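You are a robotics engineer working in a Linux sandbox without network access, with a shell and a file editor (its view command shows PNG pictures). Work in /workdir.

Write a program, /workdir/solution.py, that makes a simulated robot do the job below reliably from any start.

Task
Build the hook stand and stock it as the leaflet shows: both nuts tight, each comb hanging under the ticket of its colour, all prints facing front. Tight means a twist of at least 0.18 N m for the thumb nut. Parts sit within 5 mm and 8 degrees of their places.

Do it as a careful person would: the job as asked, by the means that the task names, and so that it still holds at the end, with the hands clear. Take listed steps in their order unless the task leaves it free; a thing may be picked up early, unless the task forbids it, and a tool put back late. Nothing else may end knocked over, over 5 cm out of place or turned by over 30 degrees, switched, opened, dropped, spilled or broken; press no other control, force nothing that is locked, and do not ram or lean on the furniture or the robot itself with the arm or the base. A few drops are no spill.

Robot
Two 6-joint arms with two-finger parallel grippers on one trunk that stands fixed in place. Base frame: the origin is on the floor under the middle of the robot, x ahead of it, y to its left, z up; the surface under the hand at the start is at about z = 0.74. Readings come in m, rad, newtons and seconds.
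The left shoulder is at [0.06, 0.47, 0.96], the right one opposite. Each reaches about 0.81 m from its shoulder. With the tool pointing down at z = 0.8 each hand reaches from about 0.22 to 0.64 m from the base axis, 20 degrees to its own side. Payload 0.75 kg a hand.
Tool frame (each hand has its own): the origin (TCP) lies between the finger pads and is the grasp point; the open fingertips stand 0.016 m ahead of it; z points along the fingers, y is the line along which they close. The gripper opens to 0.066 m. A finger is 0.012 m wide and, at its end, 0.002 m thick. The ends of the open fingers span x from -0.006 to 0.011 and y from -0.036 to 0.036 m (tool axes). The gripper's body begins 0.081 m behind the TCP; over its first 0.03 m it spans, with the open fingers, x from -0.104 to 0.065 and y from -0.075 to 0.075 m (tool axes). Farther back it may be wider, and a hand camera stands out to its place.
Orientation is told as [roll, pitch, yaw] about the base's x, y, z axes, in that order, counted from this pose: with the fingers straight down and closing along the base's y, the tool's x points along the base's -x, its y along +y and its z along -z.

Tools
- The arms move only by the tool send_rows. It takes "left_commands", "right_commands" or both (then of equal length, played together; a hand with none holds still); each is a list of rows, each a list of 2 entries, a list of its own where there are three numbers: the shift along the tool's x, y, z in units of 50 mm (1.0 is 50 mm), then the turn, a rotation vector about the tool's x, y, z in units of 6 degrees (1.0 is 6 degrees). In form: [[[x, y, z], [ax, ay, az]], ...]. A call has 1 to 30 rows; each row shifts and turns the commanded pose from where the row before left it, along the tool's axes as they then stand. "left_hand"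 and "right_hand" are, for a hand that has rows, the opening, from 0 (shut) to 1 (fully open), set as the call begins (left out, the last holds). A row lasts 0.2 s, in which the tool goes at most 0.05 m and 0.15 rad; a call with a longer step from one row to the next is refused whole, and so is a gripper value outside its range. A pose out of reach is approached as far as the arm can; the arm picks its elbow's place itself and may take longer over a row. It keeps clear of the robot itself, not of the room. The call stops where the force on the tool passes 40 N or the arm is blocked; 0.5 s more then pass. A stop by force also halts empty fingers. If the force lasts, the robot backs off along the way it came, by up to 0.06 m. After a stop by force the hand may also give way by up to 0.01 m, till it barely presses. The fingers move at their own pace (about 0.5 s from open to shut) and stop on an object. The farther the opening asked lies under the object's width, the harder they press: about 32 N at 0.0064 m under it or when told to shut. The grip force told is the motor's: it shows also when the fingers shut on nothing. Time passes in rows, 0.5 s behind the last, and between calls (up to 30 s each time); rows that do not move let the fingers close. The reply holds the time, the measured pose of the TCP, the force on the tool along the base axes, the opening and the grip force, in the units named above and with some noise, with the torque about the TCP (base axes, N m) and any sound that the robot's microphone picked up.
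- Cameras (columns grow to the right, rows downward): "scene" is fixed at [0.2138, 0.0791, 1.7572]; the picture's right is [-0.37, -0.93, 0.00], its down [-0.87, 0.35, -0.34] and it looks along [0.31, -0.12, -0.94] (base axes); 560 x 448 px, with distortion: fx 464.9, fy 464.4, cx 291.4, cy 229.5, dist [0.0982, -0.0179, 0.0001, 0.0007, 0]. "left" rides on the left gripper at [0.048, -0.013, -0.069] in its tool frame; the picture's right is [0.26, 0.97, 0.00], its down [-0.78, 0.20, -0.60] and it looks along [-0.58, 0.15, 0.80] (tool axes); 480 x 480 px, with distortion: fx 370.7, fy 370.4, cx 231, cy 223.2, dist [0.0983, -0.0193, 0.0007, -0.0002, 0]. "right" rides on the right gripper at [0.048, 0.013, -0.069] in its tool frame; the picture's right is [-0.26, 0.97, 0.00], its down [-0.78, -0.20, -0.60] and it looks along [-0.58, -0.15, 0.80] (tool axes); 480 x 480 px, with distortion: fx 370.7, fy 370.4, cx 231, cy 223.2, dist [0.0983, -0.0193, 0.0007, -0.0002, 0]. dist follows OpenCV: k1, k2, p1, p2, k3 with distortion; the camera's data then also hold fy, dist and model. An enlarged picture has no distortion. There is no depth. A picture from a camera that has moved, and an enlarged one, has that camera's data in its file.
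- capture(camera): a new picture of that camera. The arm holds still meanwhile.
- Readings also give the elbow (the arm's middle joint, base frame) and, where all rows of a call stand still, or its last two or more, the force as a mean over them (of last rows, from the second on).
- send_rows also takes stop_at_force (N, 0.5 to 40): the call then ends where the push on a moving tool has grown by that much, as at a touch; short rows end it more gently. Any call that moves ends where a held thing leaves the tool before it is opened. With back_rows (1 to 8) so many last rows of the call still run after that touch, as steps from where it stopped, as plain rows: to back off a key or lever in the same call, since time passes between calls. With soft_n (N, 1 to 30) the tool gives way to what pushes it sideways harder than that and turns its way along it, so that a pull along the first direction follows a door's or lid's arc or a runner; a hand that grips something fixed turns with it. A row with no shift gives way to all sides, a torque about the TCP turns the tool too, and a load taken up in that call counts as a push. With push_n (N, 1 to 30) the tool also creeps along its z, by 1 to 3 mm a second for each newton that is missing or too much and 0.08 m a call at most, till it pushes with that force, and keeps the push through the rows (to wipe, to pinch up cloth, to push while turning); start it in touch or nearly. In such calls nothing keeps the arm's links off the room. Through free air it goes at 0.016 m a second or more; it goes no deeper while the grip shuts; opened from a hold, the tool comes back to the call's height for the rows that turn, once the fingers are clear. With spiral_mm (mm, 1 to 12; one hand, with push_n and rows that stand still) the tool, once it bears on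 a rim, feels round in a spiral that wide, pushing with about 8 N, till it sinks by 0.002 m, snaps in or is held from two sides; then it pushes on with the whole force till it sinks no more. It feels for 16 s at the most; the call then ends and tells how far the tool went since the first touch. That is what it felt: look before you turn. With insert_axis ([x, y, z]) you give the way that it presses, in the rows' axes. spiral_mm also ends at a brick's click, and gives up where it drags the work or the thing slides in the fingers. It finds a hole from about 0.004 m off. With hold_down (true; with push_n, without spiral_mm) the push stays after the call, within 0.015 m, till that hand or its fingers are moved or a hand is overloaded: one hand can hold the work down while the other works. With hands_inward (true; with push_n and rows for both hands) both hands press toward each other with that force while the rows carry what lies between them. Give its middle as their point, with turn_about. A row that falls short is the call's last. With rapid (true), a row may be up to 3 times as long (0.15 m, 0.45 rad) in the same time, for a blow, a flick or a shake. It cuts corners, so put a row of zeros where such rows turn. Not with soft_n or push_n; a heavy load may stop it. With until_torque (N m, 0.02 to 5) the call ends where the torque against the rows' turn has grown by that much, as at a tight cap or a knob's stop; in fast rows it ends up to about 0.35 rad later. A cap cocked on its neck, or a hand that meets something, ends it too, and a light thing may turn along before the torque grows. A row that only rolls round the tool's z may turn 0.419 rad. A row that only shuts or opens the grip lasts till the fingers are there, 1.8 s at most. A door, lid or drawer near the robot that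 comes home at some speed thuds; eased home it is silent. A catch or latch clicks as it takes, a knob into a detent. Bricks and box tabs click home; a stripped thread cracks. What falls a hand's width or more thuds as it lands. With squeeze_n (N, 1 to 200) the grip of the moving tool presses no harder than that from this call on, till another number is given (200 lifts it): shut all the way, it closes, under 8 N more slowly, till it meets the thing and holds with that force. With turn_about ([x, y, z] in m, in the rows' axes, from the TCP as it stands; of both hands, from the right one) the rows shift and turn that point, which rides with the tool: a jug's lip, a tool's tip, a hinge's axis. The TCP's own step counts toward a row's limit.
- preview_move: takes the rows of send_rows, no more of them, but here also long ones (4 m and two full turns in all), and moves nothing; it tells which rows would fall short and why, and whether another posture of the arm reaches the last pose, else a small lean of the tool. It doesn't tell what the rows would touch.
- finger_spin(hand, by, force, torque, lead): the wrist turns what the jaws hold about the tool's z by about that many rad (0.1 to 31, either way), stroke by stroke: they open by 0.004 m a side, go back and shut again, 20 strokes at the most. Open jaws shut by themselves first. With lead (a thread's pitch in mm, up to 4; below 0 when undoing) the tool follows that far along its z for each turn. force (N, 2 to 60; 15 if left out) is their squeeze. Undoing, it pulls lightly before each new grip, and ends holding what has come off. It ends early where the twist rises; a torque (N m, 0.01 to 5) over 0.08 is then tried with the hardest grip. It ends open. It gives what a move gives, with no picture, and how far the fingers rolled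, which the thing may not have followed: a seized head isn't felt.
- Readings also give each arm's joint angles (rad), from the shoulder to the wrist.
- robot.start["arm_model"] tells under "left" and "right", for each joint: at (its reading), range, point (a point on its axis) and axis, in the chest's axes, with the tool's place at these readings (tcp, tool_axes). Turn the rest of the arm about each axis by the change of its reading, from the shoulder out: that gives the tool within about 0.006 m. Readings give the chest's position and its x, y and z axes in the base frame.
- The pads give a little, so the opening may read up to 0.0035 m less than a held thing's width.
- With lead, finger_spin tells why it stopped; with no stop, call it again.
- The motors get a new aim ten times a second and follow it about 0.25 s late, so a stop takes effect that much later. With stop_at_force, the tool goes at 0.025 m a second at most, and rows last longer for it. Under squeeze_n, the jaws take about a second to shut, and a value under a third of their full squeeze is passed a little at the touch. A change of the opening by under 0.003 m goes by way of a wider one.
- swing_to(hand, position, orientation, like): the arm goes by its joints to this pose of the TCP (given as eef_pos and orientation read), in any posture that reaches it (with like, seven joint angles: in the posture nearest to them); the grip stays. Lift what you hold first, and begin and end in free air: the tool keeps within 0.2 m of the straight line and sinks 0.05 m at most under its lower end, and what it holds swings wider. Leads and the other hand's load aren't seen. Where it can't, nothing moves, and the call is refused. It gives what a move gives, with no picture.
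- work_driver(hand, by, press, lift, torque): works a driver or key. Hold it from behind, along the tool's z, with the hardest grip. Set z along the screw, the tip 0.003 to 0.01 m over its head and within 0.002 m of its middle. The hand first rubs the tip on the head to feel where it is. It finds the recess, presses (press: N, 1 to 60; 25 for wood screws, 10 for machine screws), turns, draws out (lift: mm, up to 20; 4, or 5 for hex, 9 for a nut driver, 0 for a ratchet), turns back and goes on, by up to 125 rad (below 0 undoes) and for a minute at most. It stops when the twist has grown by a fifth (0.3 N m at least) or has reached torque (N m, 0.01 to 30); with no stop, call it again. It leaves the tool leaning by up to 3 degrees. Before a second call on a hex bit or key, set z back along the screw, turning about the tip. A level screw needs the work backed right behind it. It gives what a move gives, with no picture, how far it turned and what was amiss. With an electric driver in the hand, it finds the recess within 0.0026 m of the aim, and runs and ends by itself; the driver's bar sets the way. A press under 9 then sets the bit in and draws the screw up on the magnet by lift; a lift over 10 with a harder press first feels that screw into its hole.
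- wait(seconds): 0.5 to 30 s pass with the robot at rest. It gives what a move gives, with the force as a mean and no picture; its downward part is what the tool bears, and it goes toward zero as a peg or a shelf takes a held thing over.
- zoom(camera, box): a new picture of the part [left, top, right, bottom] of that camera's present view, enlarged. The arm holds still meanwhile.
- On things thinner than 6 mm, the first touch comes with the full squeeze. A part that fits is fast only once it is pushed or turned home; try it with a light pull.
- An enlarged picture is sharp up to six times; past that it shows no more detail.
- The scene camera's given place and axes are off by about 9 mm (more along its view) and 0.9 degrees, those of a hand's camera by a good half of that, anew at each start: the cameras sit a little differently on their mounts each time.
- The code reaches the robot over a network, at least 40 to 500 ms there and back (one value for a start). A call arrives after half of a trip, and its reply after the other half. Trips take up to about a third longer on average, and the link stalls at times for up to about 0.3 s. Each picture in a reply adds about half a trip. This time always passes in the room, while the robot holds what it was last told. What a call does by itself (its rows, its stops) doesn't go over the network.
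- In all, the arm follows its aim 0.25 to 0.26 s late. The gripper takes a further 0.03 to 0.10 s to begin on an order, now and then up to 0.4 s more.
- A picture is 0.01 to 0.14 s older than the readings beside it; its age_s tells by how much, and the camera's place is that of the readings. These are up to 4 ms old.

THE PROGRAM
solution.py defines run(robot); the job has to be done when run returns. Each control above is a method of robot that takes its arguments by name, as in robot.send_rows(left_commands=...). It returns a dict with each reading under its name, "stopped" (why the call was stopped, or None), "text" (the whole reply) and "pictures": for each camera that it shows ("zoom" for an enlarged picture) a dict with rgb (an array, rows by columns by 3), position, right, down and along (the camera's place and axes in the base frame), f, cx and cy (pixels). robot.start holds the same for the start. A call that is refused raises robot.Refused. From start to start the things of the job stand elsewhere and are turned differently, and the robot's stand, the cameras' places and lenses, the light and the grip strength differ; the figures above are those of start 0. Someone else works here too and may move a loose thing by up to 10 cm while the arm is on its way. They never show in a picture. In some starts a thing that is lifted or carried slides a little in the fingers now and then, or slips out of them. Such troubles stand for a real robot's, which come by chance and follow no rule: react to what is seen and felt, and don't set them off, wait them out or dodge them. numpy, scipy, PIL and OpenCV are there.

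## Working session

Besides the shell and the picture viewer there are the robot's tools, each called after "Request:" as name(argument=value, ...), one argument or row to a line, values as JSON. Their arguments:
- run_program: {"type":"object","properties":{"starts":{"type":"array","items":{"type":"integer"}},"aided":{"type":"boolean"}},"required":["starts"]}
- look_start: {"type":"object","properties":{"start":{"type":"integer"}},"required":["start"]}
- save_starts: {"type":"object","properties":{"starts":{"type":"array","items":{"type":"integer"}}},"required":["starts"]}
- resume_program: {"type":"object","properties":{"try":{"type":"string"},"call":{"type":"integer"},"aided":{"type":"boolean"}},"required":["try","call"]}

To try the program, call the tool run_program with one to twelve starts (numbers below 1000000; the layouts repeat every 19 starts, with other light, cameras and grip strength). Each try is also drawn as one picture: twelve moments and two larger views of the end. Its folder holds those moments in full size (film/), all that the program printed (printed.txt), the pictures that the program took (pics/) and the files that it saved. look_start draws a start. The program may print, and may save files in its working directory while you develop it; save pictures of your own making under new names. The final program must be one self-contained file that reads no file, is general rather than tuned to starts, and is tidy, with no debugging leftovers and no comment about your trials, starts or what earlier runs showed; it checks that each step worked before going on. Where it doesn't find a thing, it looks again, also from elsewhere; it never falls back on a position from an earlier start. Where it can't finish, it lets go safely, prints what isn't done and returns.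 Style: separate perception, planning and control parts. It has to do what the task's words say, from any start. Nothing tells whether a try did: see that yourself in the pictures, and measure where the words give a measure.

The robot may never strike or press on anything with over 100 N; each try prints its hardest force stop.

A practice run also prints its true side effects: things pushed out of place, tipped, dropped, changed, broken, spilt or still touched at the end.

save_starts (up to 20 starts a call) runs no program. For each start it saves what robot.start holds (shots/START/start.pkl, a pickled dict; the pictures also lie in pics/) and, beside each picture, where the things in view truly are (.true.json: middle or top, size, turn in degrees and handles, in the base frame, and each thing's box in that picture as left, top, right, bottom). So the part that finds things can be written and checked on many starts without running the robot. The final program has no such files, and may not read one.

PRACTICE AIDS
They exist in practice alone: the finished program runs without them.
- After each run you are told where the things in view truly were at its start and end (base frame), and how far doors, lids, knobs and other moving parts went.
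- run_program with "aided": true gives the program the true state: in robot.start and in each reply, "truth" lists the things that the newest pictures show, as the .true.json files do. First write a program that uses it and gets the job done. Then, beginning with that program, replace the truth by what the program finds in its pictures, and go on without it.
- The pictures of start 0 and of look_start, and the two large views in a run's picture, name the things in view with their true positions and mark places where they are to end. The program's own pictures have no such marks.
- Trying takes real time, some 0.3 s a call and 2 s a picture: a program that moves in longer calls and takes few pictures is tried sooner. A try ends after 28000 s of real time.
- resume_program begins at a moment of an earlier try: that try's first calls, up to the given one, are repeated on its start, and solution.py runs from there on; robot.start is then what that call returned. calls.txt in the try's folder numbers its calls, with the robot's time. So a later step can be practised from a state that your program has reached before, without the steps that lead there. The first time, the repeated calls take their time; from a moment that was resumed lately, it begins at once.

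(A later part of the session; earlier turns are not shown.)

```bash
cd /workdir; ls runs | tail -8; grep -n "CARRY sign" -A70 runs/035_start28/log.txt | cut -c1-260 | head -150
```

```text
032_start31
033_start20
034_start0
034_start27
035_start21
035_start22
035_start28
035_start54
1243:[1092 1811s 1832r] CARRY sign left cost 1.13 width 4 open [22. 22.] from [287.2 335.7 746.    0.1   0. ] to [318.3  35.7 757.4  -0.2  17.4] depth 6 z [  0.   0. -10.] [ 3.  -0.  -9.5] xz 0.0 strain 0.21 0.00
1244-[1092 1811s 1832r]   path left 2 0.02 0.4s
1245-[1095 1823s 1838r]  look136 x1.0 331_left:0.73/600 | sign:0.92/89 | left hand [ 0.3 -0.5  0.  -0.   0.1  0.1]; sign [-0.1 -0.   0.  -0.   0.1  0.1]; base [ 0.1 -1.   0.2  0.1  0.  -0.1] 0.5s
1246-[1097 1826s 1839r]    step err [ 0.7  0.1 -0.5] 0.3d lag [-2.1  1.1 -4.8  4.7 12.5 -5.8] F [ 1.4 -2.   5. ] 
1247-[1098 1827s 1840r]    step err [0.1 0.2 0.4] 0.3d lag [-2.7  1.9 -5.   4.7 12.3 -6.5] F [ 1.4 -1.2  5.3] 
1248-[1099 1827s 1841r]  look137 x1.0 332_left:0.66/455 | sign:0.74/115 | left hand [ 0.3  0.2  0.2 -0.1  0.1 -0.1]; sign [ 0.1 -0.   0.  -0.4 -0.  -0.1]; base [ 0.1 -1.   0.1  0.   0.   0.2] 0.4s
1249-[1100 1829s 1842r]    step err [ 0.3  0.1 -0.8] 0.2d lag [-3.2  0.3 -4.3  6.2 12.4 -7.2] F [ 0.6 -0.4  4.1] 
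1250-[1101 1830s 1842r]    step err [ 0.7 -0.5 -1.1] 0.2d lag [ -3.6  -1.5  -3.6   8.4  13.9 -10.7] F [ 0.7 -1.4  5.2] 
1251-[1102 1831s 1843r]    step err [ 1.1 -0.6  0.1] 0.1d lag [ -3.6  -1.9  -2.6   8.4  13.8 -10.7] F [ 0.6 -2.2  4.7] 
1252-[1103 1832s 1843r]   width 0.0 -> 2.7 force 29.8
1253-[1104 1834s 1844r]   path left 2 0.02 0.2s
1254-[1106 1839s 1849r]   lookout [ -45.1 -255.9  156.4] 1.4s
1255-[1106 1839s 1849r]   path right 3 0.02 0.3s
1256-[1115 1848s 1862r]  look138 x1.0 333_zoom:0.43/405 334_zoom:0.33/442 335_zoom:0.61/644 336_zoom:0.50/383 337_right:0.53/782 338_left:0.59/330 | sign:0.79/308 base:0.46/1305 | left hand [ 0.7 -1.  -0.2  0.  -0.1  0.1]; right hand [ 1.4 -0.6 -1.1 -0.2 -0.  
1257-[1115 1848s 1862r]   watch: s 31.3 off [ 1.  -2.7  0.9  1.9 -2.7  0.5] turn 1.0 spread [ 2.5 13.2  7.   4.3  1.2  1.3]
1258-[1116 1855s 1865r]    step err [ 0.4  0.6 -1.6] 0.3d lag [ -3.2 -14.9  -0.5 -16.4   2.6   6.8] F [ 0.3 -3.5  3.4] s 24.8 off [-0.3  0.6 -0.1 -0.6  0.6 -0.2]
1259-[1117 1856s 1866r]    step err [-0.2 -0.1  0. ] 0.5d lag [ -1.1 -15.3  -0.8 -21.2   2.    9.6] F [-4.4 11.3  1.2] s 19.5 off [ 0.1 -0.   0.2 -0.7 -0.  -0.4]
1260-[1118 1857s 1866r]    step err [-0.8 -1.4  0.8] 0.6d lag [ -0.3 -14.4  -1.3 -21.1   3.6  13.5] F [-4.   8.9  3.3] s 16.0 off [-0.8 -1.4 -0.6  0.  -1.4  0.3]
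1261-[1119 1858s 1867r]    step err [ 0.9 -0.5 -0.2] 0.2d lag [ -0.9 -14.9  -0.5 -20.8   3.6  11.7] F [-4.8 12.   1.8] s 11.8 off [ 1.  -0.8 -0.1  0.6 -0.8 -0. ]
1262-[1120 1859s 1867r]    step err [ 0.3  2.4 -1.8] 0.4d lag [ -0.9 -14.7  -2.8 -21.4   4.9  11.1] F [ 0.8 -3.5  2.9] s 8.0 off [ 0.8  2.2  0.3  0.1  2.2 -0.1]
1263-[1125 1859s 1875r]  look139 x1.0 339_zoom:0.48/380 340_zoom:0.34/384 341_zoom:0.59/497 342_zoom:0.46/370 343_left:0.50/352 | sign:0.76/260 base:0.44/1069 | left hand [ 0.7 -0.7 -0.6 -0.1  0.   0.2]; right hand [ 3.3  3.6 -4.   0.3  0.   0.3]; sign [ 1.1  
1264-[1125 1859s 1875r]   watch: s 5.0 off [ 2.9  3.5 -0.5  2.3  3.5  0.6] turn 0.7 spread [ 2.8 15.2  7.5  5.4  1.5  1.6]
1265-[1126 1865s 1877r]    step err [1.4 1.  0.2] 0.1d lag [ -2.1 -14.4  -3.  -21.    4.8  10.1] F [ 0.7  1.8 -6.7] s 20.0 off [1.1 1.  0.6 1.3 1.  0.5]
1266-[1127 1866s 1878r]    step err [-0.4 -1.   1.5] 0.4d lag [ -1.8 -12.9  -4.1 -21.1   6.4  11.2] F [-4.   9.1  2.5] s 16.5 off [ 0.3 -1.  -0.3  0.5 -1.   0.5]
1267-[1128 1867s 1878r]    step err [ 0.5  0.7 -0.6] 0.4d lag [ -2.1 -13.6  -3.3 -20.9   5.3  11.2] F [ 0.3 -1.4  3.8] s 11.3 off [ 0.2  0.5 -0.1  0.9  0.5  0.3]
1268-[1129 1868s 1879r]    step err [ 0.   1.8 -2.5] 0.5d lag [ -2.4 -14.9  -3.3 -20.9   4.6  10.6] F [-3.5  8.9  2.5] s 7.5 off [-0.2  1.9  0.2  0.5  1.9 -0.4]
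1269-[1130 1869s 1880r]    step err [0.7 0.2 0.2] 0.6d lag [ -2.7 -15.1  -2.7 -20.9   3.9  10.6] F [-4.2 13.   2.5] s 7.0 off [ 0.2  0.2  0.2  1.2  0.2 -0.4]
1270-[1131 1870s 1880r]    step err [ 0.5 -0.5 -2. ] 0.2d lag [ -3.1 -16.7  -1.4 -20.1   4.   10.1] F [  5.9 -13.3  -5.1] s 18.3 off [-0.5 -0.4 -0.1 -0.4 -0.4 -0.1]
1271-[1132 1871s 1881r]    step err [-0.4  1.6 -0. ] 0.3d lag [ -2.9 -16.1  -3.6 -21.    3.6  10. ] F [-2.9  6.8  1.7] s 15.0 off [-0.3  1.5  0.2 -0.5  1.5 -0.5]
1272-[1133 1872s 1882r]    step err [ 0.9 -3.6  1.8] 0.2d lag [ -2.6 -16.6  -1.2 -21.    3.8  10.9] F [-4.6 12.2  1.2] s 13.0 off [ 1.4 -3.6  0.6  1.4 -3.6  1. ]
1273-[1134 1874s 1883r]    step err [-0.3 -1.2  0.1] 0.1d lag [ -2.6 -17.6   1.  -20.1   2.1  10. ] F [  4.5 -14.7  -5. ] s 10.0 off [-0.3 -1.2 -0.  -0.3 -1.2  0.1]
1274-[1135 1875s 1883r]    step err [0.2 0.9 0.5] 0.4d lag [ -2.6 -16.6  -0.5 -20.9   2.8  12. ] F [ 0.8 -3.6  3.6] s 7.5 off [-0.2  0.7 -0.1  0.4  0.7  0.2]
1275-[1136 1876s 1884r]    step err [-0.  -0.6  0.4] 0.3d lag [ -2.6 -16.5  -0.3 -20.8   3.1  11. ] F [-5.  10.3  3. ] s 5.0 off [-0.  -0.5 -0.4  0.  -0.5  0.1]
1276-[1137 1876s 1885r]    step err [ 0.8 -0.1 -0.5] 0.6d lag [ -2.6 -16.4  -1.3 -22.3   4.8  12.9] F [ 0.7 -4.   4.6] s 1.5 off [ 0.7 -0.2 -0.5  0.9 -0.2  0.5]
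1277-[1138 1877s 1886r]    step err [1.3 1.2 0.8] 0.3d lag [ -3.5 -15.9  -2.8 -23.5   4.5  13.1] F [-2.   5.7  6.4] s -0.7 off [ 2.   1.1 -0.3  2.3  1.1  0.4]
1278-[1139 1878s 1887r]    step err [0.2 0.  2.5] 0.2d lag [ -3.5 -14.9   0.  -22.7   2.9  11.5] F [-4.3 10.4  6. ] s -1.2 off [ 2.3  1.2 -0.2  2.4  1.2  0.3]
1279-[1141 1880s 1889r]   width 22.0 -> 21.9 force 0.0
1280-[1146 1883s 1897r]  look140 x1.0 344_zoom:0.24/530 345_left:0.43/522 346_zoom:0.43/614 347_zoom:0.32/340 | sign:0.09/313 | left hand [-2.3  1.6  2.   0.1  0.2 -0.1]; right hand [-0.2 -0.2 -0.3  0.1 -0.1  0.1]; base [ 0.   0.4 -0.4  0.1 -0.1  0.1] 2.7s
1281-[1146 1883s 1899r]  look141 x3.5 344_zoom:0.35/560 345_left:0.58/473 346_zoom:0.43/622 347_zoom:0.26/353 | sign:0.54/313 | left hand [-4.1  2.3  3.2  0.4 -0.2  0.4]; right hand [-0.4 -0.7  0.3 -0.  -0.2  0.1]; sign [ -1.9  -1.2  -6.4   1.4 -11.6   0.9] 2.
1282-[1146 1883s 1902r]  look142 x3.5 344_zoom:0.39/548 345_left:0.62/512 346_zoom:0.45/636 347_zoom:0.31/359 | sign:0.42/343 | left hand [-0.2  0.6  0.6  0.   0.1  0. ]; right hand [ 0.3 -0.4  0.4 -0.   0.1  0. ]; sign [ 4.2 -1.4 -4.8  4.4 -9.9  1.9]; base [ 
1283-[1146 1883s 1902r]  done; misfit [11.9  5.6] False
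1284-[1146 1883s 1902r] CHECKPOINT 1146 
1285-[1146 1883s 1905r]  route sign None 2.3s
1286-[1146 1883s 1905r] TROUBLE Trouble('no sign can be brought to its place') ['work:2811', 'stepping:3100', 'advance:2790', 'fill:2758']
1287-Mishap: no sign can be brought to its place.
1288-[1147 1883s 1913r]  search143 base 0.57 [379.5  35.9 739.7  -0.4   0.3] 3.3s
1289-[1147 1883s 1913r]   path left 2 0.02 0.2s
1290-[1149 1904s 1916r]   path right 1 0.02 0.2s
1291-[1153 1909s 1921r]   path left 1 0.02 0.1s
1292-[1154 1914s 1924r]   path right 1 0.02 0.2s
1293-[1160 1919s 1935r]  look144 x1.0 352_left:0.48/740 353_zoom:0.45/544 354_right:0.61/934 355_zoom:0.56/551 356_zoom:0.42/649 | sign:0.68/418 | left hand [-0.7  0.  -2.9  0.2 -0.6  0. ]; right hand [2.3 0.6 0.4 0.1 0.1 0. ]; sign [ 1.   0.5  3.7 -0.5  4.4  
1294-[1160 1919s 1935r]   path left 1 0.02 0.1s
1295-[1161 1930s 1938r]   path right 1 0.02 0.2s
1296-[1162 1935s 1940r] CHECKPOINT 1162 
1297-[1162 1935s 1942r]  route sign None 2.1s
1298-[1162 1935s 1942r] TROUBLE Trouble('no sign can be brought to its place') ['work:2811', 'stepping:3100', 'advance:2790', 'fill:2758']
1299-Mishap: no sign can be brought to its place.
1300-[1163 1935s 1946r]  search145 base 0.61 [379.1  36.1 739.5  -0.4   0.2] 2.6s
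1301-[1166 1935s 1950r]   path left 1 0.02 0.1s
1302-[1167 1946s 1953r]   path right 1 0.02 0.2s
1303-[1173 1952s 1964r]  look146 x1.0 361_left:0.54/750 362_zoom:0.53/544 363_right:0.56/624 364_zoom:0.58/674 365_zoom:0.43/686 | sign:0.58/362 | left hand [ 3.3 -0.2  1.3 -0.   0.5  0.1]; right hand [ 0.9  0.8 -1.1  0.1 -0.1  0.1]; sign [-0.1  0.8  2.7 -0.9 
1304-[1173 1952s 1964r]   path left 1 0.02 0.1s
1305-[1174 1963s 1967r]   path right 1 0.02 0.2s
1306-[1175 1969s 1970r] CHECKPOINT 1175 
1307-[1176 1969s 1973r]  search147 base 0.61 [379.2  35.7 739.8  -0.2   0.2] 2.3s
1308-[1176 1969s 1977r]   path left 1 0.02 0.2s
1309-[1177 1980s 1982r]   path right 1 0.02 0.1s
1310-[1189 1986s 2002r]  look148 x1.0 367_left:0.64/1418 368_zoom:0.58/1328 369_zoom:0.60/1138 370_zoom:0.43/648 371_right:0.66/1382 372_zoom:0.56/1355 373_zoom:0.59/1442 374_zoom:0.51/1064 375_zoom:0.59/1133 376_zoom:0.55/1381 377_zoom:0.48/628 | sign:0.88/29
1311-[1189 1986s 2003r]   path left 1 0.02 0.1s
1312-[1190 2006s 2008r]   path right 1 0.02 0.2s
1313-[1191 2010s 2010r] CHECKPOINT 1191 
--
1315:[1191 2010s 2011r] CARRY sign right cost 3.43 width 4 open [22. 22.] from [316.8  35.4 756.4  -0.1  15.6] to [318.2  35.9 757.   -0.3  17.1] depth 6 z [ 2.6 -1.8 -9.5] [ 2.9 -1.7 -9.4] xz 0.2 strain 0.27 0.25
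1316-[1191 2010s 2012r]   path right 3 0.02 1.0s
1317-[1195 2019s 2017r]  look149 x1.0 378_right:0.68/531 | sign:1.00/98 | right hand [-1.3 -0.  -1.4  0.  -0.1 -0.1]; sign [-0.9  0.3  0.   0.  -2.4 -0.7]; base [ 1.5  0.7 -0.  -0.1  0.1  0.3] 0.8s
1318-[1197 2023s 2018r]    step err [ 1.2 -1.5 -1.5] 0.7d lag [ -3.1   5.1 -24.8  13.1  10.3  -2.4] F [1.3 3.2 3.9] 
1319-[1198 2024s 2019r]    step err [-0.5 -0.8 -1.2] 0.5d lag [ -2.4   5.5 -26.6  10.7  11.5   0.5] F [ -6.1 -17.7   1.6] 
1320-[1199 2024s 2020r]  look150 x1.0 379_right:0.54/405 | sign:0.63/124 | right hand [-0.8 -1.2  2.  -0.5 -0.3 -0.1]; sign [-0.4  0.3  0.4  0.8 -0.8  0.4]; base [ 0.6 -0.1 -0.1  0.   0.1  0.1] 0.6s
1321-[1200 2026s 2021r]    step err [0.3 1.1 0.3] 0.2d lag [ -2.3   3.5 -22.4  11.    8.9  -0.3] F [ 6.4 20.1 -4.6] 
1322-[1201 2027s 2022r]    step err [0.4 0.7 1.2] 0.3d lag [ -2.5   2.8 -19.9  11.5   6.8   0.3] F [1.  4.2 4.5] 
1323-[1202 2028s 2022r]    step err [0.5 0.7 0.2] 0.3d lag [ -2.4   2.1 -18.4  11.4   6.2   1.2] F [0.2 1.9 3.3] 
1324-[1203 2029s 2023r]   truth display hook [382. 129. 902.] -90.0 3 moved 2
1325-[1203 2029s 2023r]   width 0.0 -> 2.8 force 30.3
1326-[1204 2031s 2024r]   path right 1 0.02 0.0s
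1327-[1205 2032s 2028r]   lookout [-45.1 255.9 156.4] 2.5s
1328-[1205 2032s 2028r]   path left 1 0.02 0.1s
1329-[1211 2039s 2039r]  look151 x1.0 380_zoom:0.52/518 381_zoom:0.47/528 382_zoom:0.39/404 383_left:0.49/613 384_right:0.57/450 | sign:0.70/363 base:0.45/1187 | left hand [-0.4 -0.1  0.2 -0.1 -0.  -0.1]; right hand [ 2.1  1.3 -2.3  0.4  0.3  0.3]; sign [ 2.2 
1330-[1211 2039s 2039r]   watch: s 37.0 off [2.2 1.8 6.8 4.7 1.8 5. ] turn 1.5 spread [1.2 2.5 2.4 2.9 1.3 0.9]
1331-[1212 2046s 2041r]    step err [ 0.4 -1.6 -1.2] 0.4d lag [ -2.5   4.6 -20.1  11.2   8.1  -0.3] F [ -5.3 -14.7   1.6] s 25.3 off [-0.1 -1.6 -0.5 -0.3 -1.6  0.2]
1332-[1213 2047s 2042r]    step err [ 0.9 -1.2 -0.5] 0.5d lag [ -2.1   4.6 -21.   12.6   8.3  -0.8] F [ -5.5 -16.4   3.5] s 18.5 off [ 0.6 -1.2 -0.2  0.3 -1.1  0.8]
1333-[1214 2048s 2043r]    step err [ 0.3  0.3 -1.1] 0.3d lag [ -2.3   2.6 -18.4  13.2   6.6  -0.8] F [1.3 4.5 3.3] s 13.8 off [-0.2  0.1 -0.3 -0.2  0.1  0.2]
1334-[1215 2049s 2043r]    step err [ 0.7 -0.1 -1.3] 0.4d lag [ -1.9   1.4 -17.1  13.2   6.    1.2] F [ -6.  -16.3   3.3] s 10.8 off [ 0.6 -0.1 -0.5  0.6 -0.1  0.3]
1335-[1216 2050s 2044r]    step err [ 0.8  0.5 -0.1] 0.2d lag [ -1.9  -1.7 -16.7  13.2   6.6   1.6] F [2.5 8.3 1.9] s 9.8 off [ 0.9  0.5 -0.2  0.9  0.5  0.3]
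1336-[1221 2050s 2050r]  look152 x1.0 385_zoom:0.41/510 386_zoom:0.40/525 387_zoom:0.45/369 388_zoom:0.53/469 389_right:0.44/362 | sign:0.62/439 base:0.41/1203 | left hand [-2.1  2.8  2.3  0.1  0.1  0.1]; right hand [ 1.  -0.1 -0.8  0.1  0.2  0.2]; sign [ 2.1 
1337-[1221 2050s 2050r]   watch: s 10.5 off [ 0.  -2.3 -2.8  1.3 -2.1  2.8] turn 2.9 spread [1.  3.5 2.3 2.8 1.3 0.9]
1338-[1222 2055s 2052r]    step err [0.9 0.3 2.2] 0.3d lag [ -0.8  -1.5 -13.6  11.    3.5   4. ] F [ 6.4 19.3 -4.4] s 11.8 off [ 1.   0.3  0.   0.8  0.3 -0. ]
1339-[1223 2056s 2053r]    step err [-0.4 -0.  -0.1] 0.5d lag [ -0.7   2.9 -14.6   9.9   4.4   2.5] F [ 5.  14.8 -2.4] s 10.8 off [ 0.1  0.   0.1 -0.6  0.  -0.3]
1340-[1224 2057s 2054r]    step err [-0.2 -0.7 -1.4] 0.2d lag [ -0.9   3.  -16.3  10.8   5.7   2.2] F [-1.1 -2.9  4.2] s 6.3 off [-0.4 -0.7  0.  -0.1 -0.7  0.2]
1341-[1225 2058s 2055r]    step err [-0.  -0.1  2.9] 0.3d lag [ -0.9   4.4 -16.6  11.6   4.7   2.2] F [ -7.1 -16.8   7. ] s 6.3 off [-0.2 -0.2 -0.2  0.1 -0.2  0. ]
1342-[1226 2059s 2056r]    step err [-0.1  1.7  5.9] 0.6d lag [ -2.2   6.6 -15.   12.6   3.1   1.2] F [ -7.1 -13.7  10.6] s 6.3 off [-0.2  1.6  0.1  0.   1.6 -0.3]
1343-[1227 2060s 2058r]    step err [-0.   2.1  8.7] 0.7d lag [ -3.5   9.8 -14.5  14.7   1.1   0.1] F [-2.4  3.2 20.5] s 6.0 off [-0.2  2.1  0.3  0.   2.1 -0.3]
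1344-[1233 2061s 2068r]  look153 x1.0 390_zoom:0.44/510 391_zoom:0.42/513 392_zoom:0.43/366 393_zoom:0.51/438 394_right:0.37/301 | sign:0.52/364 base:0.44/1179 | left hand [-0.7  0.9  1.4  0.2  0.1  0.2]; right hand [ 1.6  0.8 -0.6  0.1  0.3  0.1]; sign [ 0.9 
1345-[1233 2061s 2071r]  look154 x3.5 390_zoom:0.43/498 391_zoom:0.41/504 392_zoom:0.42/371 393_zoom:0.54/427 394_right:0.36/303 | sign:0.54/328 | left hand [-0.2  0.1  0.2  0.  -0.1 -0. ]; right hand [ 0.1  0.2  0.3 -0.   0.2 -0.2]; sign [-2.6  1.9  3.8  0.3 
1346-[1233 2061s 2071r]   watch: s 4.0 off [ 2.1  2.  -0.9  0.4  2.1  0.8] turn 1.2 spread [1.4 4.5 3.2 4.8 2.3 1.2]
1347-[1234 2070s 2079r]    step err [-1.9  0.8 -1.5] 0.2d lag [ -2.1   2.  -16.1  10.6   6.    1.7] F [ 5.9 18.5 -4. ] s 9.5 off [-2.1  0.8 -0.1 -1.8  0.8  0. ]
1348-[1235 2071s 2080r]    step err [-1.2 -0.8 -2.7] 0.2d lag [ -2.5   1.9 -19.   11.    8.5   0.3] F [ 4.9 13.1 -4.6] s 16.3 off [-2.2 -0.8 -1.2 -1.9 -0.8 -1.1]
1349-[1241 2071s 2090r]  look155 x1.0 395_zoom:0.43/520 396_zoom:0.39/523 397_zoom:0.47/383 398_zoom:0.58/502 399_left:0.42/589 400_right:0.39/284 | sign:0.66/417 base:0.42/1365 | left hand [ 0.   0.1 -0.3 -0.1  0.1  0.1]; right hand [ 0.3 -0.1 -0.5  0.1 -0.1 
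1350-[1241 2071s 2090r]   watch: s 14.5 off [-4.3 -2.   2.5 -1.4 -1.8 -5.4] turn 4.0 spread [1.  4.2 2.1 4.  1.4 1. ]
1351-[1242 2079s 2093r]    step err [-0.  -1.4 -0.2] 0.3d lag [ -2.2   3.3 -21.5  11.1   8.5   1.9] F [ -5.8 -18.1   2.1] s 11.8 off [-0.2 -1.4 -0.3  0.1 -1.4  0.2]
1352-[1243 2080s 2094r]    step err [ 0.1 -0.1 -0.9] 0.3d lag [ -2.2   1.5 -19.8   7.5   6.4   1.9] F [ -6.  -19.1   1.9] s 9.0 off [-0.1 -0.3 -0.3  0.2 -0.3  0.3]
1353-[1248 2080s 2101r]  look156 x1.0 401_zoom:0.37/461 402_zoom:0.37/512 403_zoom:0.43/377 404_zoom:0.56/459 405_right:0.38/339 | sign:0.63/364 base:0.39/1191 | left hand [-0.2 -1.  -0.5  0.  -0.   0.1]; right hand [-1.5 -0.4  0.7 -0.2 -0.  -0.1]; sign [-3.3 
1354-[1248 2080s 2101r]   watch: s 8.0 off [ 1.   2.   1.3  2.3  2.  -1.1] turn 1.3 spread [1.3 4.3 2.5 3.5 2.  1.1]
1355-[1249 2086s 2104r]    step err [1.4 0.4 0. ] 0.4d lag [ -1.6   2.6 -21.9   8.8  10.1   1.5] F [ -6.4 -18.5   1.8] s 7.0 off [ 1.3  0.4  0.3  1.5  0.4 -0.3]
1356-[1250 2087s 2105r]    step err [-2.   0.5 -0.3] 0.6d lag [ -3.4   3.4 -24.   10.   11.3  -0.2] F [ 7.1 18.8 -4.6] s 21.0 off [-1.7  0.5 -0.5 -1.2  0.5 -1.1]
1357-[1251 2088s 2106r]    step err [-0.4 -0.1  0.2] 0.1d lag [ -3.8   3.1 -23.3  10.2  10.2  -0.4] F [ -6.6 -19.5   0.5] s 19.8 off [-0.2 -0.1 -0.2 -0.2 -0.1  0.1]
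1358-[1252 2089s 2107r]    step err [0.9 0.8 1. ] 0.1d lag [ -3.3   2.  -20.1  10.2   8.2   0.9] F [ -6.9 -17.6   2. ] s 15.5 off [1.2 0.7 0.4 1.  0.7 0.6]
1359-[1253 2090s 2108r]    step err [-0.3  0.2 -1. ] 0.3d lag [ -3.4   1.2 -19.4  10.2   7.9  -0. ] F [-1.1 -1.4  2.4] s 11.0 off [ 0.2  0.4 -0.1 -0.3  0.4  0.1]
1360-[1254 2091s 2108r]    step err [-0.  -0.1  0.5] 0.3d lag [ -3.4   1.2 -18.6  10.2   7.    0.2] F [-0.6  1.9  2.4] s 10.5 off [ 0.2 -0.  -0.3 -0.3 -0.   0.1]
1361-[1255 2092s 2109r]    step err [-0.  -0.7 -0.2] 0.4d lag [ -3.4   1.4 -19.1  10.2   7.    0.5] F [-1.1 -1.2  3.5] s 7.3 off [ 0.3 -0.7 -0.3 -0.3 -0.7  0.3]
1362-[1256 2093s 2110r]    step err [0.4 1.1 2.3] 0.1d lag [ -3.4   2.6 -19.6  10.2   7.7   0.9] F [ -6.4 -17.    3.8] s 6.5 off [0.5 0.9 0.1 0.3 0.9 0. ]
1363-[1257 2094s 2111r]    step err [1.2 0.1 1.3] 0.4d lag [ -3.4   4.  -21.4  11.1   9.4   0.2] F [1.  6.2 6.9] s 1.8 off [ 1.4  0.2  0.4  1.2  0.3 -0.2]
1364-[1258 2095s 2112r]    step err [ 0.3 -0.   2.1] 0.3d lag [ -3.4   4.9 -21.6  12.5   8.9  -0.5] F [ 2.2 13.4 12.5] s 1.0 off [ 1.9  0.2  0.3  1.6  0.2 -0.3]
1365-[1260 2098s 2116r]   width 22.0 -> 21.9 force 0.1
1366-[1265 2099s 2123r]  look157 x1.0 406_zoom:0.28/581 407_right:0.34/467 408_zoom:0.37/501 409_zoom:0.25/337 | sign:0.16/334 | left hand [ 0.1  0.5  0.1 -0.  -0.  -0. ]; right hand [ 1.5 -0.3 -1.4  0.3 -0.   0.5] 1.8s
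1367-[1265 2099s 2124r]  look158 x3.5 406_zoom:0.41/589 407_right:0.56/507 408_zoom:0.43/542 409_zoom:0.31/359 | sign:0.49/444 | left hand [-0.8 -0.1  0.  -0.   0.   0.1]; right hand [-1.6 -0.1  0.3 -0.1 -0.4 -0.5]; sign [ -4.3  -3.1   5.7   2.8 -11.7   0.6]; 
1368-[1265 2099s 2126r]  look159 x3.5 406_zoom:0.43/621 407_right:0.46/463 408_zoom:0.45/523 409_zoom:0.35/351 | sign:0.52/403 | left hand [ 0.5 -0.1 -0.  -0.   0.1 -0.1]; right hand [ 0.   0.  -0.2  0.  -0.2  0.1]; sign [-2.   2.7 -0.3 -4.4 -1.2  0.5] 1.7s
1369-[1265 2099s 2126r]  done; misfit [7.7 6. ] False
1370-[1265 2099s 2126r] CHECKPOINT 1265 
1371-[1265 2099s 2128r]  route sign None 2.0s
1372-[1265 2099s 2128r] TROUBLE Trouble('no sign can be brought to its place') ['work:2811', 'stepping:3100', 'advance:2790', 'fill:2758']
1373-Mishap: no sign can be brought to its place.
1374-[1266 2099s 2135r]  search160 base 0.58 [379.7  36.4 738.9  -0.1   0.2] 3.3s
1375-[1266 2099s 2135r]   path left 1 0.02 0.1s
1376-[1267 2116s 2139r]   path right 2 0.02 0.3s
1377-[1272 2123s 2146r]   path left 1 0.02 0.1s
1378-[1273 2128s 2148r]   path right 1 0.02 0.2s
1379-[1279 2136s 2161r]  look161 x1.0 414_left:0.59/911 415_zoom:0.51/577 416_right:0.54/709 417_zoom:0.63/569 418_zoom:0.46/478 | sign:0.83/435 | left hand [ 1.4 -0.4 -0.  -0.2  0.3 -0. ]; right hand [-0.6 -0.2 -1.1 -0.3 -0.1 -0. ]; sign [ 4.4  3.1 -1.1 -2.8 
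1380-[1279 2136s 2161r]   path left 1 0.02 0.1s
1381-[1280 2146s 2164r]   path right 2 0.02 0.2s
1382-[1282 2154s 2169r] CHECKPOINT 1282 
1383-[1282 2154s 2169r]  route sign 2.75 0.2s
1384:[1282 2154s 2169r] CARRY sign right cost 2.75 width 4 open [22. 22.] from [318.   35.3 757.4  -0.3  17.5] to [318.2  35.3 756.8  -0.2  17.3] depth 6 z [ 3.   1.7 -9.4] [ 2.9  1.7 -9.4] xz -0.2 strain 0.00 0.00
1385-[1282 2154s 2170r]   path right 3 0.02 0.8s
1386-[1286 2162s 2177r]  look162 x1.0 419_right:0.65/679 | sign:1.00/68 | right hand [-0.1  1.5 -1.  -0.  -0.1  0. ]; sign [-0.1  0.1  0.1 -0.1 -0.3 -0.2]; base [-0.1  0.8  0.1 -0.   0.1  0. ] 0.8s
1387-[1288 2166s 2179r]    step err [ 0.3 -0.7 -0.9] 0.4d lag [ -3.9   3.5 -10.   13.3  -1.9  -2.8] F [ -4.8 -12.3   2.6] 
1388-[1289 2167s 2179r]    step err [ 0.1 -0.2 -1.7] 0.5d lag [ -3.8   3.1 -11.9  14.3   1.2  -2.8] F [ -6.2 -12.    3.6] 
1389-[1290 2167s 2181r]  look163 x1.0 420_right:0.61/609 | sign:0.77/90 | right hand [0.2 0.  0.1 0.  0.1 0.1]; sign [ 0.1 -0.1  0.4 -0.5 -0.  -0.1]; base [-0.2 -0.   0.1  0.   0.  -0.1] 1.0s
1390-[1291 2169s 2182r]    step err [ 1.  -0.3 -0.4] 0.2d lag [ -3.1   2.5 -11.   14.    0.5  -0.9] F [ -4.5 -15.4   2.3] 
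1391-[1292 2170s 2183r]    step err [1.  2.4 0.5] 0.2d lag [-3.1  1.  -7.8 14.5  0.2 -1.6] F [-3.  -9.   3.6] 
1392-[1293 2171s 2184r]    step err [-0.3 -0.6 -1.7] 0.2d lag [-2.9  1.  -9.7 14.3  2.5 -1.7] F [1.8 6.8 2.5] 
```

```bash
cd /workdir; grep -n "CARRY nut" runs/035_start22/log.txt | cut -c1-200; grep -n "CARRY nut left" -A130 runs/035_start22/log.txt | cut -c1-200 | grep -v " look" | head -130
```

```text
115:[111 228s 267r] CARRY nut right cost 4.25 width 28 open [45.5 45.5] from [ 385.4 -171.4  740.   105.2    0. ] to [ 333.6 -344.6  740.    89.5    0. ] depth 0 z [-1.7 -0.5 -9.8] [-1.7  0.  -9.8] xz
139:[146 270s 307r] CARRY nut left cost 9.39 width 28 open [45.5 45.5] from [ 373.7 -119.2  740.    -0.4    0. ] to [337.8 150.4 740.   89.5   0. ] depth 0 z [-0.  -6.4 -7.7] [ 6.4 -0.1 -7.7] xz -0.6 
545:[524 803s 800r] CARRY nut left cost 3.38 width 28 open [45.5 45.5] from [341.3 149.1 740.2  88.7   0. ] to [ 430.6   47.8  909.5 -135.5    0.6] depth 11 z [  0.  -0. -10.] [  0.    0.1 -10. ] xz 0
720:[728 1124s 1135r] CARRY nut right cost 0.65 width 28 open [45.5 45.5] from [ 333.8 -344.5  740.    86.1    0. ] to [ 427.3 -248.5  910.6   -1.6    0.8] depth 11 z [ -0.   0. -10.] [ -0.   -0.1 -10
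139:[146 270s 307r] CARRY nut left cost 9.39 width 28 open [45.5 45.5] from [ 373.7 -119.2  740.    -0.4    0. ] to [337.8 150.4 740.   89.5   0. ] depth 0 z [-0.  -6.4 -7.7] [ 6.4 -0.1 -7.7] xz -0.6 
140-[146 270s 308r]   path left 1 0.02 0.2s
142-[151 286s 314r]    step err [-0.3  0.8 -0.5] 0.4d lag [ 1.8 -9.6  4.8 -7.9 -7.2  5.7] F [-8.4 10.6  4. ] 
143-[152 287s 315r]    step err [ 0.2 -0.1 -0.5] 0.4d lag [  1.7 -10.1   4.9  -6.7  -6.6   3.7] F [-8.3 12.3  3.5] 
145-[155 289s 318r]    step err [ 0.1  0.9 -1.1] 0.3d lag [  1.7 -10.3   4.8 -11.4  -6.7   8.8] F [  9.9 -13.3  -7.3] 
146-[156 290s 318r]    step err [ 1.1 -0.2  0.7] 0.5d lag [  1.7  -9.8   4.4 -12.3  -4.3   9.8] F [-8.7 12.4  4.3] 
147-[157 292s 319r]    step err [ 2.2 -2.3  2.2] 0.9d lag [  1.7 -10.5   7.3 -10.   -2.7  11.6] F [-4.1  6.4  5.4] 
148-[158 293s 319r]    step err [-1.2  0.7 -2.1] 0.4d lag [  2.1 -14.5   7.1 -11.9  -3.2  14. ] F [ 2.7 -5.5  0. ] 
149-[159 294s 320r]    step err [-0.2  0.5 -0.6] 0.7d lag [  2.1 -14.5   8.1 -15.3  -4.7  16.1] F [-6.   7.2  0. ] 
150-[160 296s 321r]   width 0.0 -> 27.4 force 32.8
151-[161 297s 322r]   path left 2 0.02 0.3s
154-[166 308s 332r]    step err [-0.4 -1.   0.3] 0.2d lag [ 2.8  2.2  5.7  5.2 -4.4 -4. ] F [-4.6  5.9  4.2] s 12.3 off [-0.4 -1.   0.1]
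155-[167 309s 332r]    step err [ 0.6 -1.3  1. ] 0.5d lag [ 2.5  3.2  5.7  2.4 -3.4 -2.3] F [-2.2  1.6  5.2] s 7.0 off [ 0.5 -1.5  0.1]
156-[168 310s 333r]    step err [-0.3  0.7 -0.1] 0.2d lag [ 2.5  3.5  4.7  1.7 -3.6 -2.6] F [-1.4  6.4  3.5] s 4.0 off [-0.3  0.7 -0.1]
157-[169 311s 334r]    step err [0.2 0.1 0.3] 0.3d lag [ 2.5  3.6  5.6  4.6 -4.2 -5.2] F [-2.2  8.2  8. ] s 1.3 off [0.2 0.3 0.1]
158-[170 312s 335r]    step err [ 1.2 -1.6  2.7] 0.2d lag [ 2.5  5.   6.6  6.  -4.8 -6.9] F [-3.1  8.6 11.1] s 1.0 off [ 1.2 -1.6 -0.1]
159-[172 314s 336r]   width 45.5 -> 45.2 force 0.1
161-[175 315s 339r]  done; misfit [4.1 3.8] False
162-[175 315s 339r] CHECKPOINT 175 
163-[176 315s 342r]  search37 base 0.95 [ 603.3 -123.6  740.    -0.2    0. ] 1.6s
164-[176 315s 343r]   path left 2 0.02 0.2s
165-[184 324s 350r] CHECKPOINT 184 
166-[184 324s 353r] CARRY bar right cost 5.57 width 20 open [37.8 37.8] from [ 456.6 -114.5  740.1  177.3    0. ] to [ 506.7 -574.   740.   -90.5    0. ] depth 0 z [ -0.  -0. -10.] [ -0.  -0. -10.] xz
167-[184 324s 353r]   path right 1 0.02 0.2s
169-[189 336s 360r]    step err [1.  0.5 0.5] 0.4d lag [ -2.2 -14.    5.3   5.3  -7.9  -2.5] F [2.8 3.4 3.8] 
170-[190 338s 361r]    step err [ 0.4  0.1 -0.2] 0.3d lag [ -2.2 -14.1   5.2   5.3  -7.2  -2.5] F [3.2 3.2 3.6] 
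172-[193 340s 364r]    step err [0.5 0.9 0.9] 0.5d lag [ -2.9 -13.    4.    6.6  -4.8  -3.5] F [-8.3 -7.6  3.5] 
173-[194 341s 364r]    step err [0.2 0.3 0.3] 0.5d lag [ -2.  -13.3   5.    4.5  -5.5  -3.5] F [3.1 3.7 3.6] 
174-[195 342s 365r]    step err [0.3 0.2 0.5] 0.5d lag [ -2.  -13.3   5.6   4.5  -6.   -3.5] F [3.7 4.  2.7] 
175-[196 343s 365r]   width 0.0 -> 19.7 force 33.1
176-[197 344s 366r]   truth hook bar [ 453. -100.  767.] -92.0 0 moved 16
177-[197 344s 367r]   path right 3 0.02 0.8s
178-[198 348s 369r]   truth hook bar [ 415. -132.  917.] -92.0 0 moved 158
179-[199 352s 372r]   truth hook bar [ 459. -545.  916.] 0.0 2 moved 415
180-[200 354s 373r]   truth hook bar [ 505. -555.  766.] 0.0 1 moved 157
182-[203 357s 377r]   truth hook bar [ 508. -557.  763.] 0.0 1 moved 5
183-[203 357s 377r]    step err [-0.6  0.8 -0.4] 0.4d lag [ -0.1 -13.3  -4.7 -23.5   1.1  14.4] F [-12.2   2.8   2. ] s 11.5 off [-0.6  1.2  0.2 -0.6  0.4 -0.1]
184-[204 358s 378r]   truth hook bar [ 509. -557.  757.] 0.0 1 moved 6
185-[204 358s 378r]    step err [-0.   0.2  0.1] 0.4d lag [ -1.7 -13.7  -3.7 -19.7  -0.6  10.3] F [-11.4   1.3   2.9] s 6.0 off [-0.2  0.3 -0.4 -0.2  0.4  0.6]
186-[205 359s 378r]   truth hook bar [ 509. -557.  754.] 0.0 0 moved 3
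187-[205 359s 378r]    step err [0.6 0.7 0.1] 0.4d lag [ -2.5 -12.6  -5.8 -19.1   3.    9.1] F [ 0.6 -0.4  2.1] s 3.0 off [ 0.5  0.7  1.1  0.5  0.7 -0.9]
188-[206 360s 379r]   truth hook bar [ 509. -557.  752.] 0.0 0 moved 2
189-[206 360s 379r]    step err [0.2 0.4 1. ] 0.1d lag [ -2.8 -12.   -5.5 -19.3   2.1   9.6] F [-12.3   2.5   2.4] s 1.0 off [ 0.3  0.9 -0.   0.3  0.2  0.1]
190-[207 361s 380r]    step err [1.  0.1 2.2] 0.1d lag [ -3.  -11.3  -3.1 -19.3   0.2   9.4] F [-14.1   2.8   6.9] s 0.3 off [ 1.   0.6 -0.   1.  -0.1  0. ]
191-[209 363s 381r]   truth hook bar [ 510. -558.  751.] 0.0 0 moved 2
192-[209 363s 381r]   width 37.8 -> 37.3 force 0.2
194-[214 364s 385r]  done; misfit [1.9 0.5] True
195-[214 364s 385r] CHECKPOINT 214 
196-[215 364s 389r]  search42 base 0.96 [ 603.3 -123.3  740.    -0.2    0.1] 1.7s
197-[215 364s 389r]   path right 1 0.02 0.1s
198-[222 372s 396r] CHECKPOINT 222 
199-[222 372s 399r] SLIDE [ 603.3 -123.3  740.    -0.2    0. ] to [ 545.5 -117.3  740.    -0.3    0. ] [('right', [-61.0, 0.0, 21.0], [0.0, 0.3, -0.9])]
200-[222 372s 400r]   path right 1 0.02 0.2s
202-[227 385s 407r]    step err [-0.2  0.5 -0.3] 0.3d lag [ -1.7 -14.9   2.9   6.2  -1.2  -4.3] F [-15.   -9.5   3.1] 
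203-[228 386s 407r]    step err [ 0.2  0.2 -0.2] 0.5d lag [ -1.9 -16.4   5.8   7.2  -3.4  -6.3] F [-16.6 -11.6   2.9] 
205-[231 389s 412r]    step err [0.  0.6 0.6] 0.3d lag [ -1.9 -16.6   6.6   6.3  -4.2  -5.5] F [4.9 3.2 3.9] 
206-[232 390s 413r]    step err [-0.2 -0.1  0.2] 0.3d lag [ -2.  -16.    5.6   6.4  -3.4  -5.8] F [-13.7 -10.    3.4] 
207-[233 391s 413r]    step err [ 0.9 -0.4 -0.4] 0.3d lag [ -1.6 -16.9   7.1   6.4  -4.2  -4.6] F [-17.3 -10.6   4.7] 
208-[234 392s 414r]   width 0.0 -> 12.5 force 32.9
209-[235 394s 415r]   truth hook stand base [ 597. -109.  762.] -90.0 0 moved 5
210-[235 394s 415r]    steer r off [-8.5  3.4 -0.7  0.2] F [26.8 13.8 -9.5] w 13
211-[236 395s 416r]   truth hook stand base [ 583. -112.  762.] -90.0 0 moved 14
212-[236 395s 416r]    steer r off [-13.6   9.6  -0.9   0.8] F [26.   9.8 -7.2] w 13
213-[237 397s 418r]   truth hook stand base [ 568. -112.  762.] -91.0 0 moved 15
214-[237 397s 418r]    steer r off [-18.1  14.9  -1.3   1.9] F [ 26.3   8.1 -10. ] w 13
215-[238 398s 419r]   truth hook stand base [ 552. -110.  762.] -91.0 0 moved 16
216-[238 398s 419r]    steer r off [-21.6  18.6  -1.4   2.8] F [26.2  4.9 -8.8] w 13
217-[239 399s 420r]   truth hook stand base [ 545. -107.  762.] -92.0 0 moved 8
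218-[239 399s 420r]    steer r off [-18.7  19.2  -1.4   3.1] F [  1.1 -12.   -9.3] w 13
219-[240 401s 421r]   truth hook stand base [ 542. -105.  762.] -92.0 0 moved 4
220-[240 401s 421r]    steer r off [ 2.6 -1.7 -0.3  0.6] F [-5.1  0.  -9.8] w 13
221-[241 402s 421r]   width 30.6 -> 30.7 force 0.0
222-[242 404s 422r]  slid to [ 545.4 -121.6  740.    -1.2    0. ]
224-[244 404s 425r] CHECKPOINT 244 
225-[244 404s 425r] SLIDE [ 543.3 -121.1  740.    -2.3    0. ] to [ 386.7 -100.7  740.    -0.5    0. ] [('left', [43.0, 150.0, 40.0], [0.8, 0.0, -0.6]), ('right', [43.0, -150.0, 32.0], [0.0, 0.0, -1.0
226-[244 404s 426r]   path left 1 0.02 0.2s
228-[249 416s 432r]    step err [-0.2  2.  -0.5] 0.3d lag [  2.4 -13.5  10.9  12.5  -1.8 -13. ] F [-10.2  11.1   4.3] 
229-[250 416s 432r]    step err [0.2 1.5 0. ] 0.6d lag [  1.5 -12.2   9.4  14.6  -2.1 -12.1] F [-10.4  12.    3.4] 
231-[253 419s 435r]    step err [-0.4 -0.2 -1. ] 0.2d lag [  2.3 -13.7  10.7  11.4  -4.1 -10.6] F [-7.5  7.5  4.5] 
232-[254 420s 435r]    step err [-1.3 -0.1 -1.1] 0.1d lag [  2.5 -12.7   7.7  10.4  -1.5  -8.5] F [-11.5  11.9   3.6] 
233-[255 420s 436r]    step err [-0.4  0.5 -0.4] 0.5d lag [  2.5 -12.7   7.8  12.2  -2.3  -7.8] F [-11.4  12.2   5.5] 
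234-[256 422s 436r]   width 0.0 -> 28.3 force 33.1
235-[256 422s 437r]   path right 1 0.02 0.2s
237-[261 432s 447r]    step err [ 1.6  0.5 -0.1] 0.5d lag [ -1.2 -17.    9.1  -4.8  -8.1   0.2] F [4.8 2.2 3.9] 
238-[262 433s 448r]    step err [ 0.6 -0.6 -0. ] 0.7d lag [ -1.2 -16.9   9.   -3.5  -7.3  -1.2] F [4.6 1.7 2.9] 
240-[265 436s 452r]    step err [-0.6 -0.4 -1. ] 0.2d lag [ -1.2 -17.    8.   -2.3  -6.8  -2.4] F [-18.7  -7.9   1.6] 
241-[266 437s 453r]    step err [2.3 0.9 0.7] 0.4d lag [ -1.2 -17.8  10.2  -2.3  -6.   -2.4] F [-2.6 -1.5  2.6] 
242-[267 438s 454r]    step err [ 0.4 -0.1  0.8] 0.6d lag [ -1.2 -16.8   9.2  -2.3  -4.9  -2.4] F [20.6  8.4 -4.4] 
243-[268 440s 455r]   width 0.0 -> 28.4 force 33.1
244-[269 441s 456r]   truth hook stand base [ 529. -103.  762.] -92.0 0 moved 13
245-[269 441s 456r]    steer l off [-1.4 -1.1  0.4  0.3] F [ 18.1 -19.5 -10. ] w 28 r off [-1.  -0.7  0.5 -0.3] F [21.9 10.1  0.3] w 28
246-[270 443s 457r]   truth hook stand base [ 516. -101.  762.] -92.0 0 moved 13
247-[270 443s 457r]    steer l off [-3.1 -1.8  0.3  0.6] F [ 17.1 -15.3  -9.7] w 28 r off [-1.3 -1.2  0.4 -0.1] F [22.6  9.8 -1. ] w 28
248-[271 444s 459r]   truth hook stand base [ 500. -100.  762.] -91.0 0 moved 16
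249-[271 444s 459r]    steer l off [-2.  -1.4  0.1  0.2] F [ 14.7 -15.6 -10.2] w 28 r off [-1.5 -1.  -0.1 -0.2] F [22.7 10.6 -1.1] w 28
250-[272 445s 460r]   truth hook stand base [486. -98. 762.] -91.0 0 moved 14
251-[272 445s 460r]    steer l off [-2.6 -1.2 -0.   0.3] F [ 15.  -14.5  -9.5] w 28 r off [-2.2 -0.6  0.  -0.2] F [21.2 10.  -1.5] w 28
252-[273 447s 461r]   truth hook stand base [471. -96. 762.] -91.0 0 moved 15
253-[273 447s 461r]    steer l off [-2.8 -0.8 -0.2  0.4] F [ 15.6 -14.6 -10.2] w 28 r off [-1.4 -0.1 -0.   0. ] F [19.7  8.9 -1.1] w 28
254-[274 448s 463r]   truth hook stand base [457. -95. 762.] -91.0 0 moved 14
255-[274 448s 463r]    steer l off [-2.5 -0.6 -0.5  0.5] F [ 13.4 -15.1 -11.3] w 28 r off [-1.4  0.1 -0.1 -0.1] F [18.9  8.6 -1.4] w 28
256-[275 450s 464r]   truth hook stand base [443. -92. 762.] -91.0 0 moved 14
257-[275 450s 464r]    steer l off [-2.7 -1.1 -0.6  0.6] F [ 11.8 -14.2 -10.8] w 28 r off [-1.5 -0.2 -0.2  0.1] F [18.4  9.5 -1.4] w 28
258-[276 451s 465r]   truth hook stand base [429. -91. 762.] -91.0 0 moved 14
259-[276 451s 465r]    steer l off [-2.9 -0.8 -0.6  0.5] F [ 11.7 -13.9  -9.6] w 28 r off [-1.2  0.  -0.2  0.1] F [19.  10.8 -3.3] w 28
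260-[277 452s 466r]   truth hook stand base [415. -89. 762.] -90.0 0 moved 14
261-[277 452s 466r]    steer l off [-3.3 -1.1 -1.   0.7] F [ 12.2 -13.7 -10.7] w 28 r off [-1.5 -0.1 -0.3  0.1] F [16.3  7.8 -0.9] w 28
262-[278 454s 467r]   truth hook stand base [401. -87. 762.] -90.0 0 moved 14
263-[278 454s 467r]    steer l off [-3.9 -1.  -1.3  0.7] F [ 12.6 -14.8 -10.9] w 28 r off [-2.2 -0.3 -0.4  0.1] F [16.   9.7 -2. ] w 28
264-[279 455s 469r]   truth hook stand base [386. -86. 762.] -90.0 0 moved 15
265-[279 455s 469r]    steer l off [-3.5 -1.  -1.1  0.8] F [ 11.4 -13.4 -11.7] w 28 r off [-1.8 -0.2 -0.4  0. ] F [16.4 10.9 -3.3] w 28
266-[280 456s 469r]    steer l off [ 0.3 -0.  -0.1 -0. ] F [  6.9 -14.5  -9.1] w 28 r off [ 0.3  0.  -0.1  0. ] F [11.2  6.8 -4.6] w 29
267-[281 457s 470r]   width 46.5 -> 46.4 force 0.1
268-[283 460s 472r]   width 46.5 -> 46.2 force 0.0
269-[284 461s 473r]  slid to [ 386.6 -100.7  740.    -0.5    0. ]
--
545:[524 803s 800r] CARRY nut left cost 3.38 width 28 open [45.5 45.5] from [341.3 149.1 740.2  88.7   0. ] to [ 430.6   47.8  909.5 -135.5    0.6] depth 11 z [  0.  -0. -10.] [  0.    0.1 -10. ] xz 0
546-[524 803s 800r]   path left 2 0.02 0.2s
548-[531 826s 810r]    step err [-1.3  0.1 -0.7] 0.4d lag [ 1.4 -5.6  4.6  1.9 -3.   3.5] F [ 1.7 -0.1  4. ] 
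549-[532 827s 810r]    step err [ 0.2 -2.   1.3] 0.5d lag [ 2.2 -6.2  8.   3.1 -6.4  4. ] F [-5.5  6.9  3.8] 
551-[535 829s 814r]    step err [ 0.1  0.6 -1.1] 0.2d lag [ 2.2 -6.4  6.6  2.7 -4.   4.9] F [ 1.9 -1.7  3.3] 
552-[536 830s 814r]    step err [ 0.8 -1.2  1.3] 0.1d lag [ 2.6 -6.8  9.1  1.6 -6.6  4.8] F [-5.   6.2  3.4] 
553-[537 832s 815r]    step err [-0.6  0.1 -0.1] 0.4d lag [ 2.6 -5.8  7.2  0.4 -4.2  6.3] F [ 1.8 -1.   3.3] 
554-[538 833s 816r]   width 0.0 -> 27.2 force 32.8
555-[539 834s 817r]   path left 2 0.02 0.4s
557-[541 843s 825r]   path right 1 0.02 0.1s
559-[546 848s 835r]   watch: s 25.0 off [ 0.7 -0.5  0.1] turn 2.7 spread [ 2.7  3.8  4.4  6.7  6.6 15.4]
560-[547 854s 837r]    step err [-1.5 -1.9 -1.7] 0.5d lag [  1.  -23.2  26.3   5.7 -15.1   4.2] F [ 14.6 -17.4   4. ] s 22.3 off [-1.3 -2.   0.1]
561-[548 855s 838r]    step err [-0.6  0.3 -0.2] 0.5d lag [  1.3 -20.7  21.1   5.7 -12.5   4.8] F [ 14.8 -16.9   2.4] s 19.3 off [-0.6  0.3  0. ]
562-[549 856s 839r]    step err [ 1.2  0.7 -0.7] 0.4d lag [  1.  -18.7  16.3   3.7  -7.6   2.4] F [ 16.4 -17.6   2.7] s 15.8 off [1.1 0.7 0. ]
```

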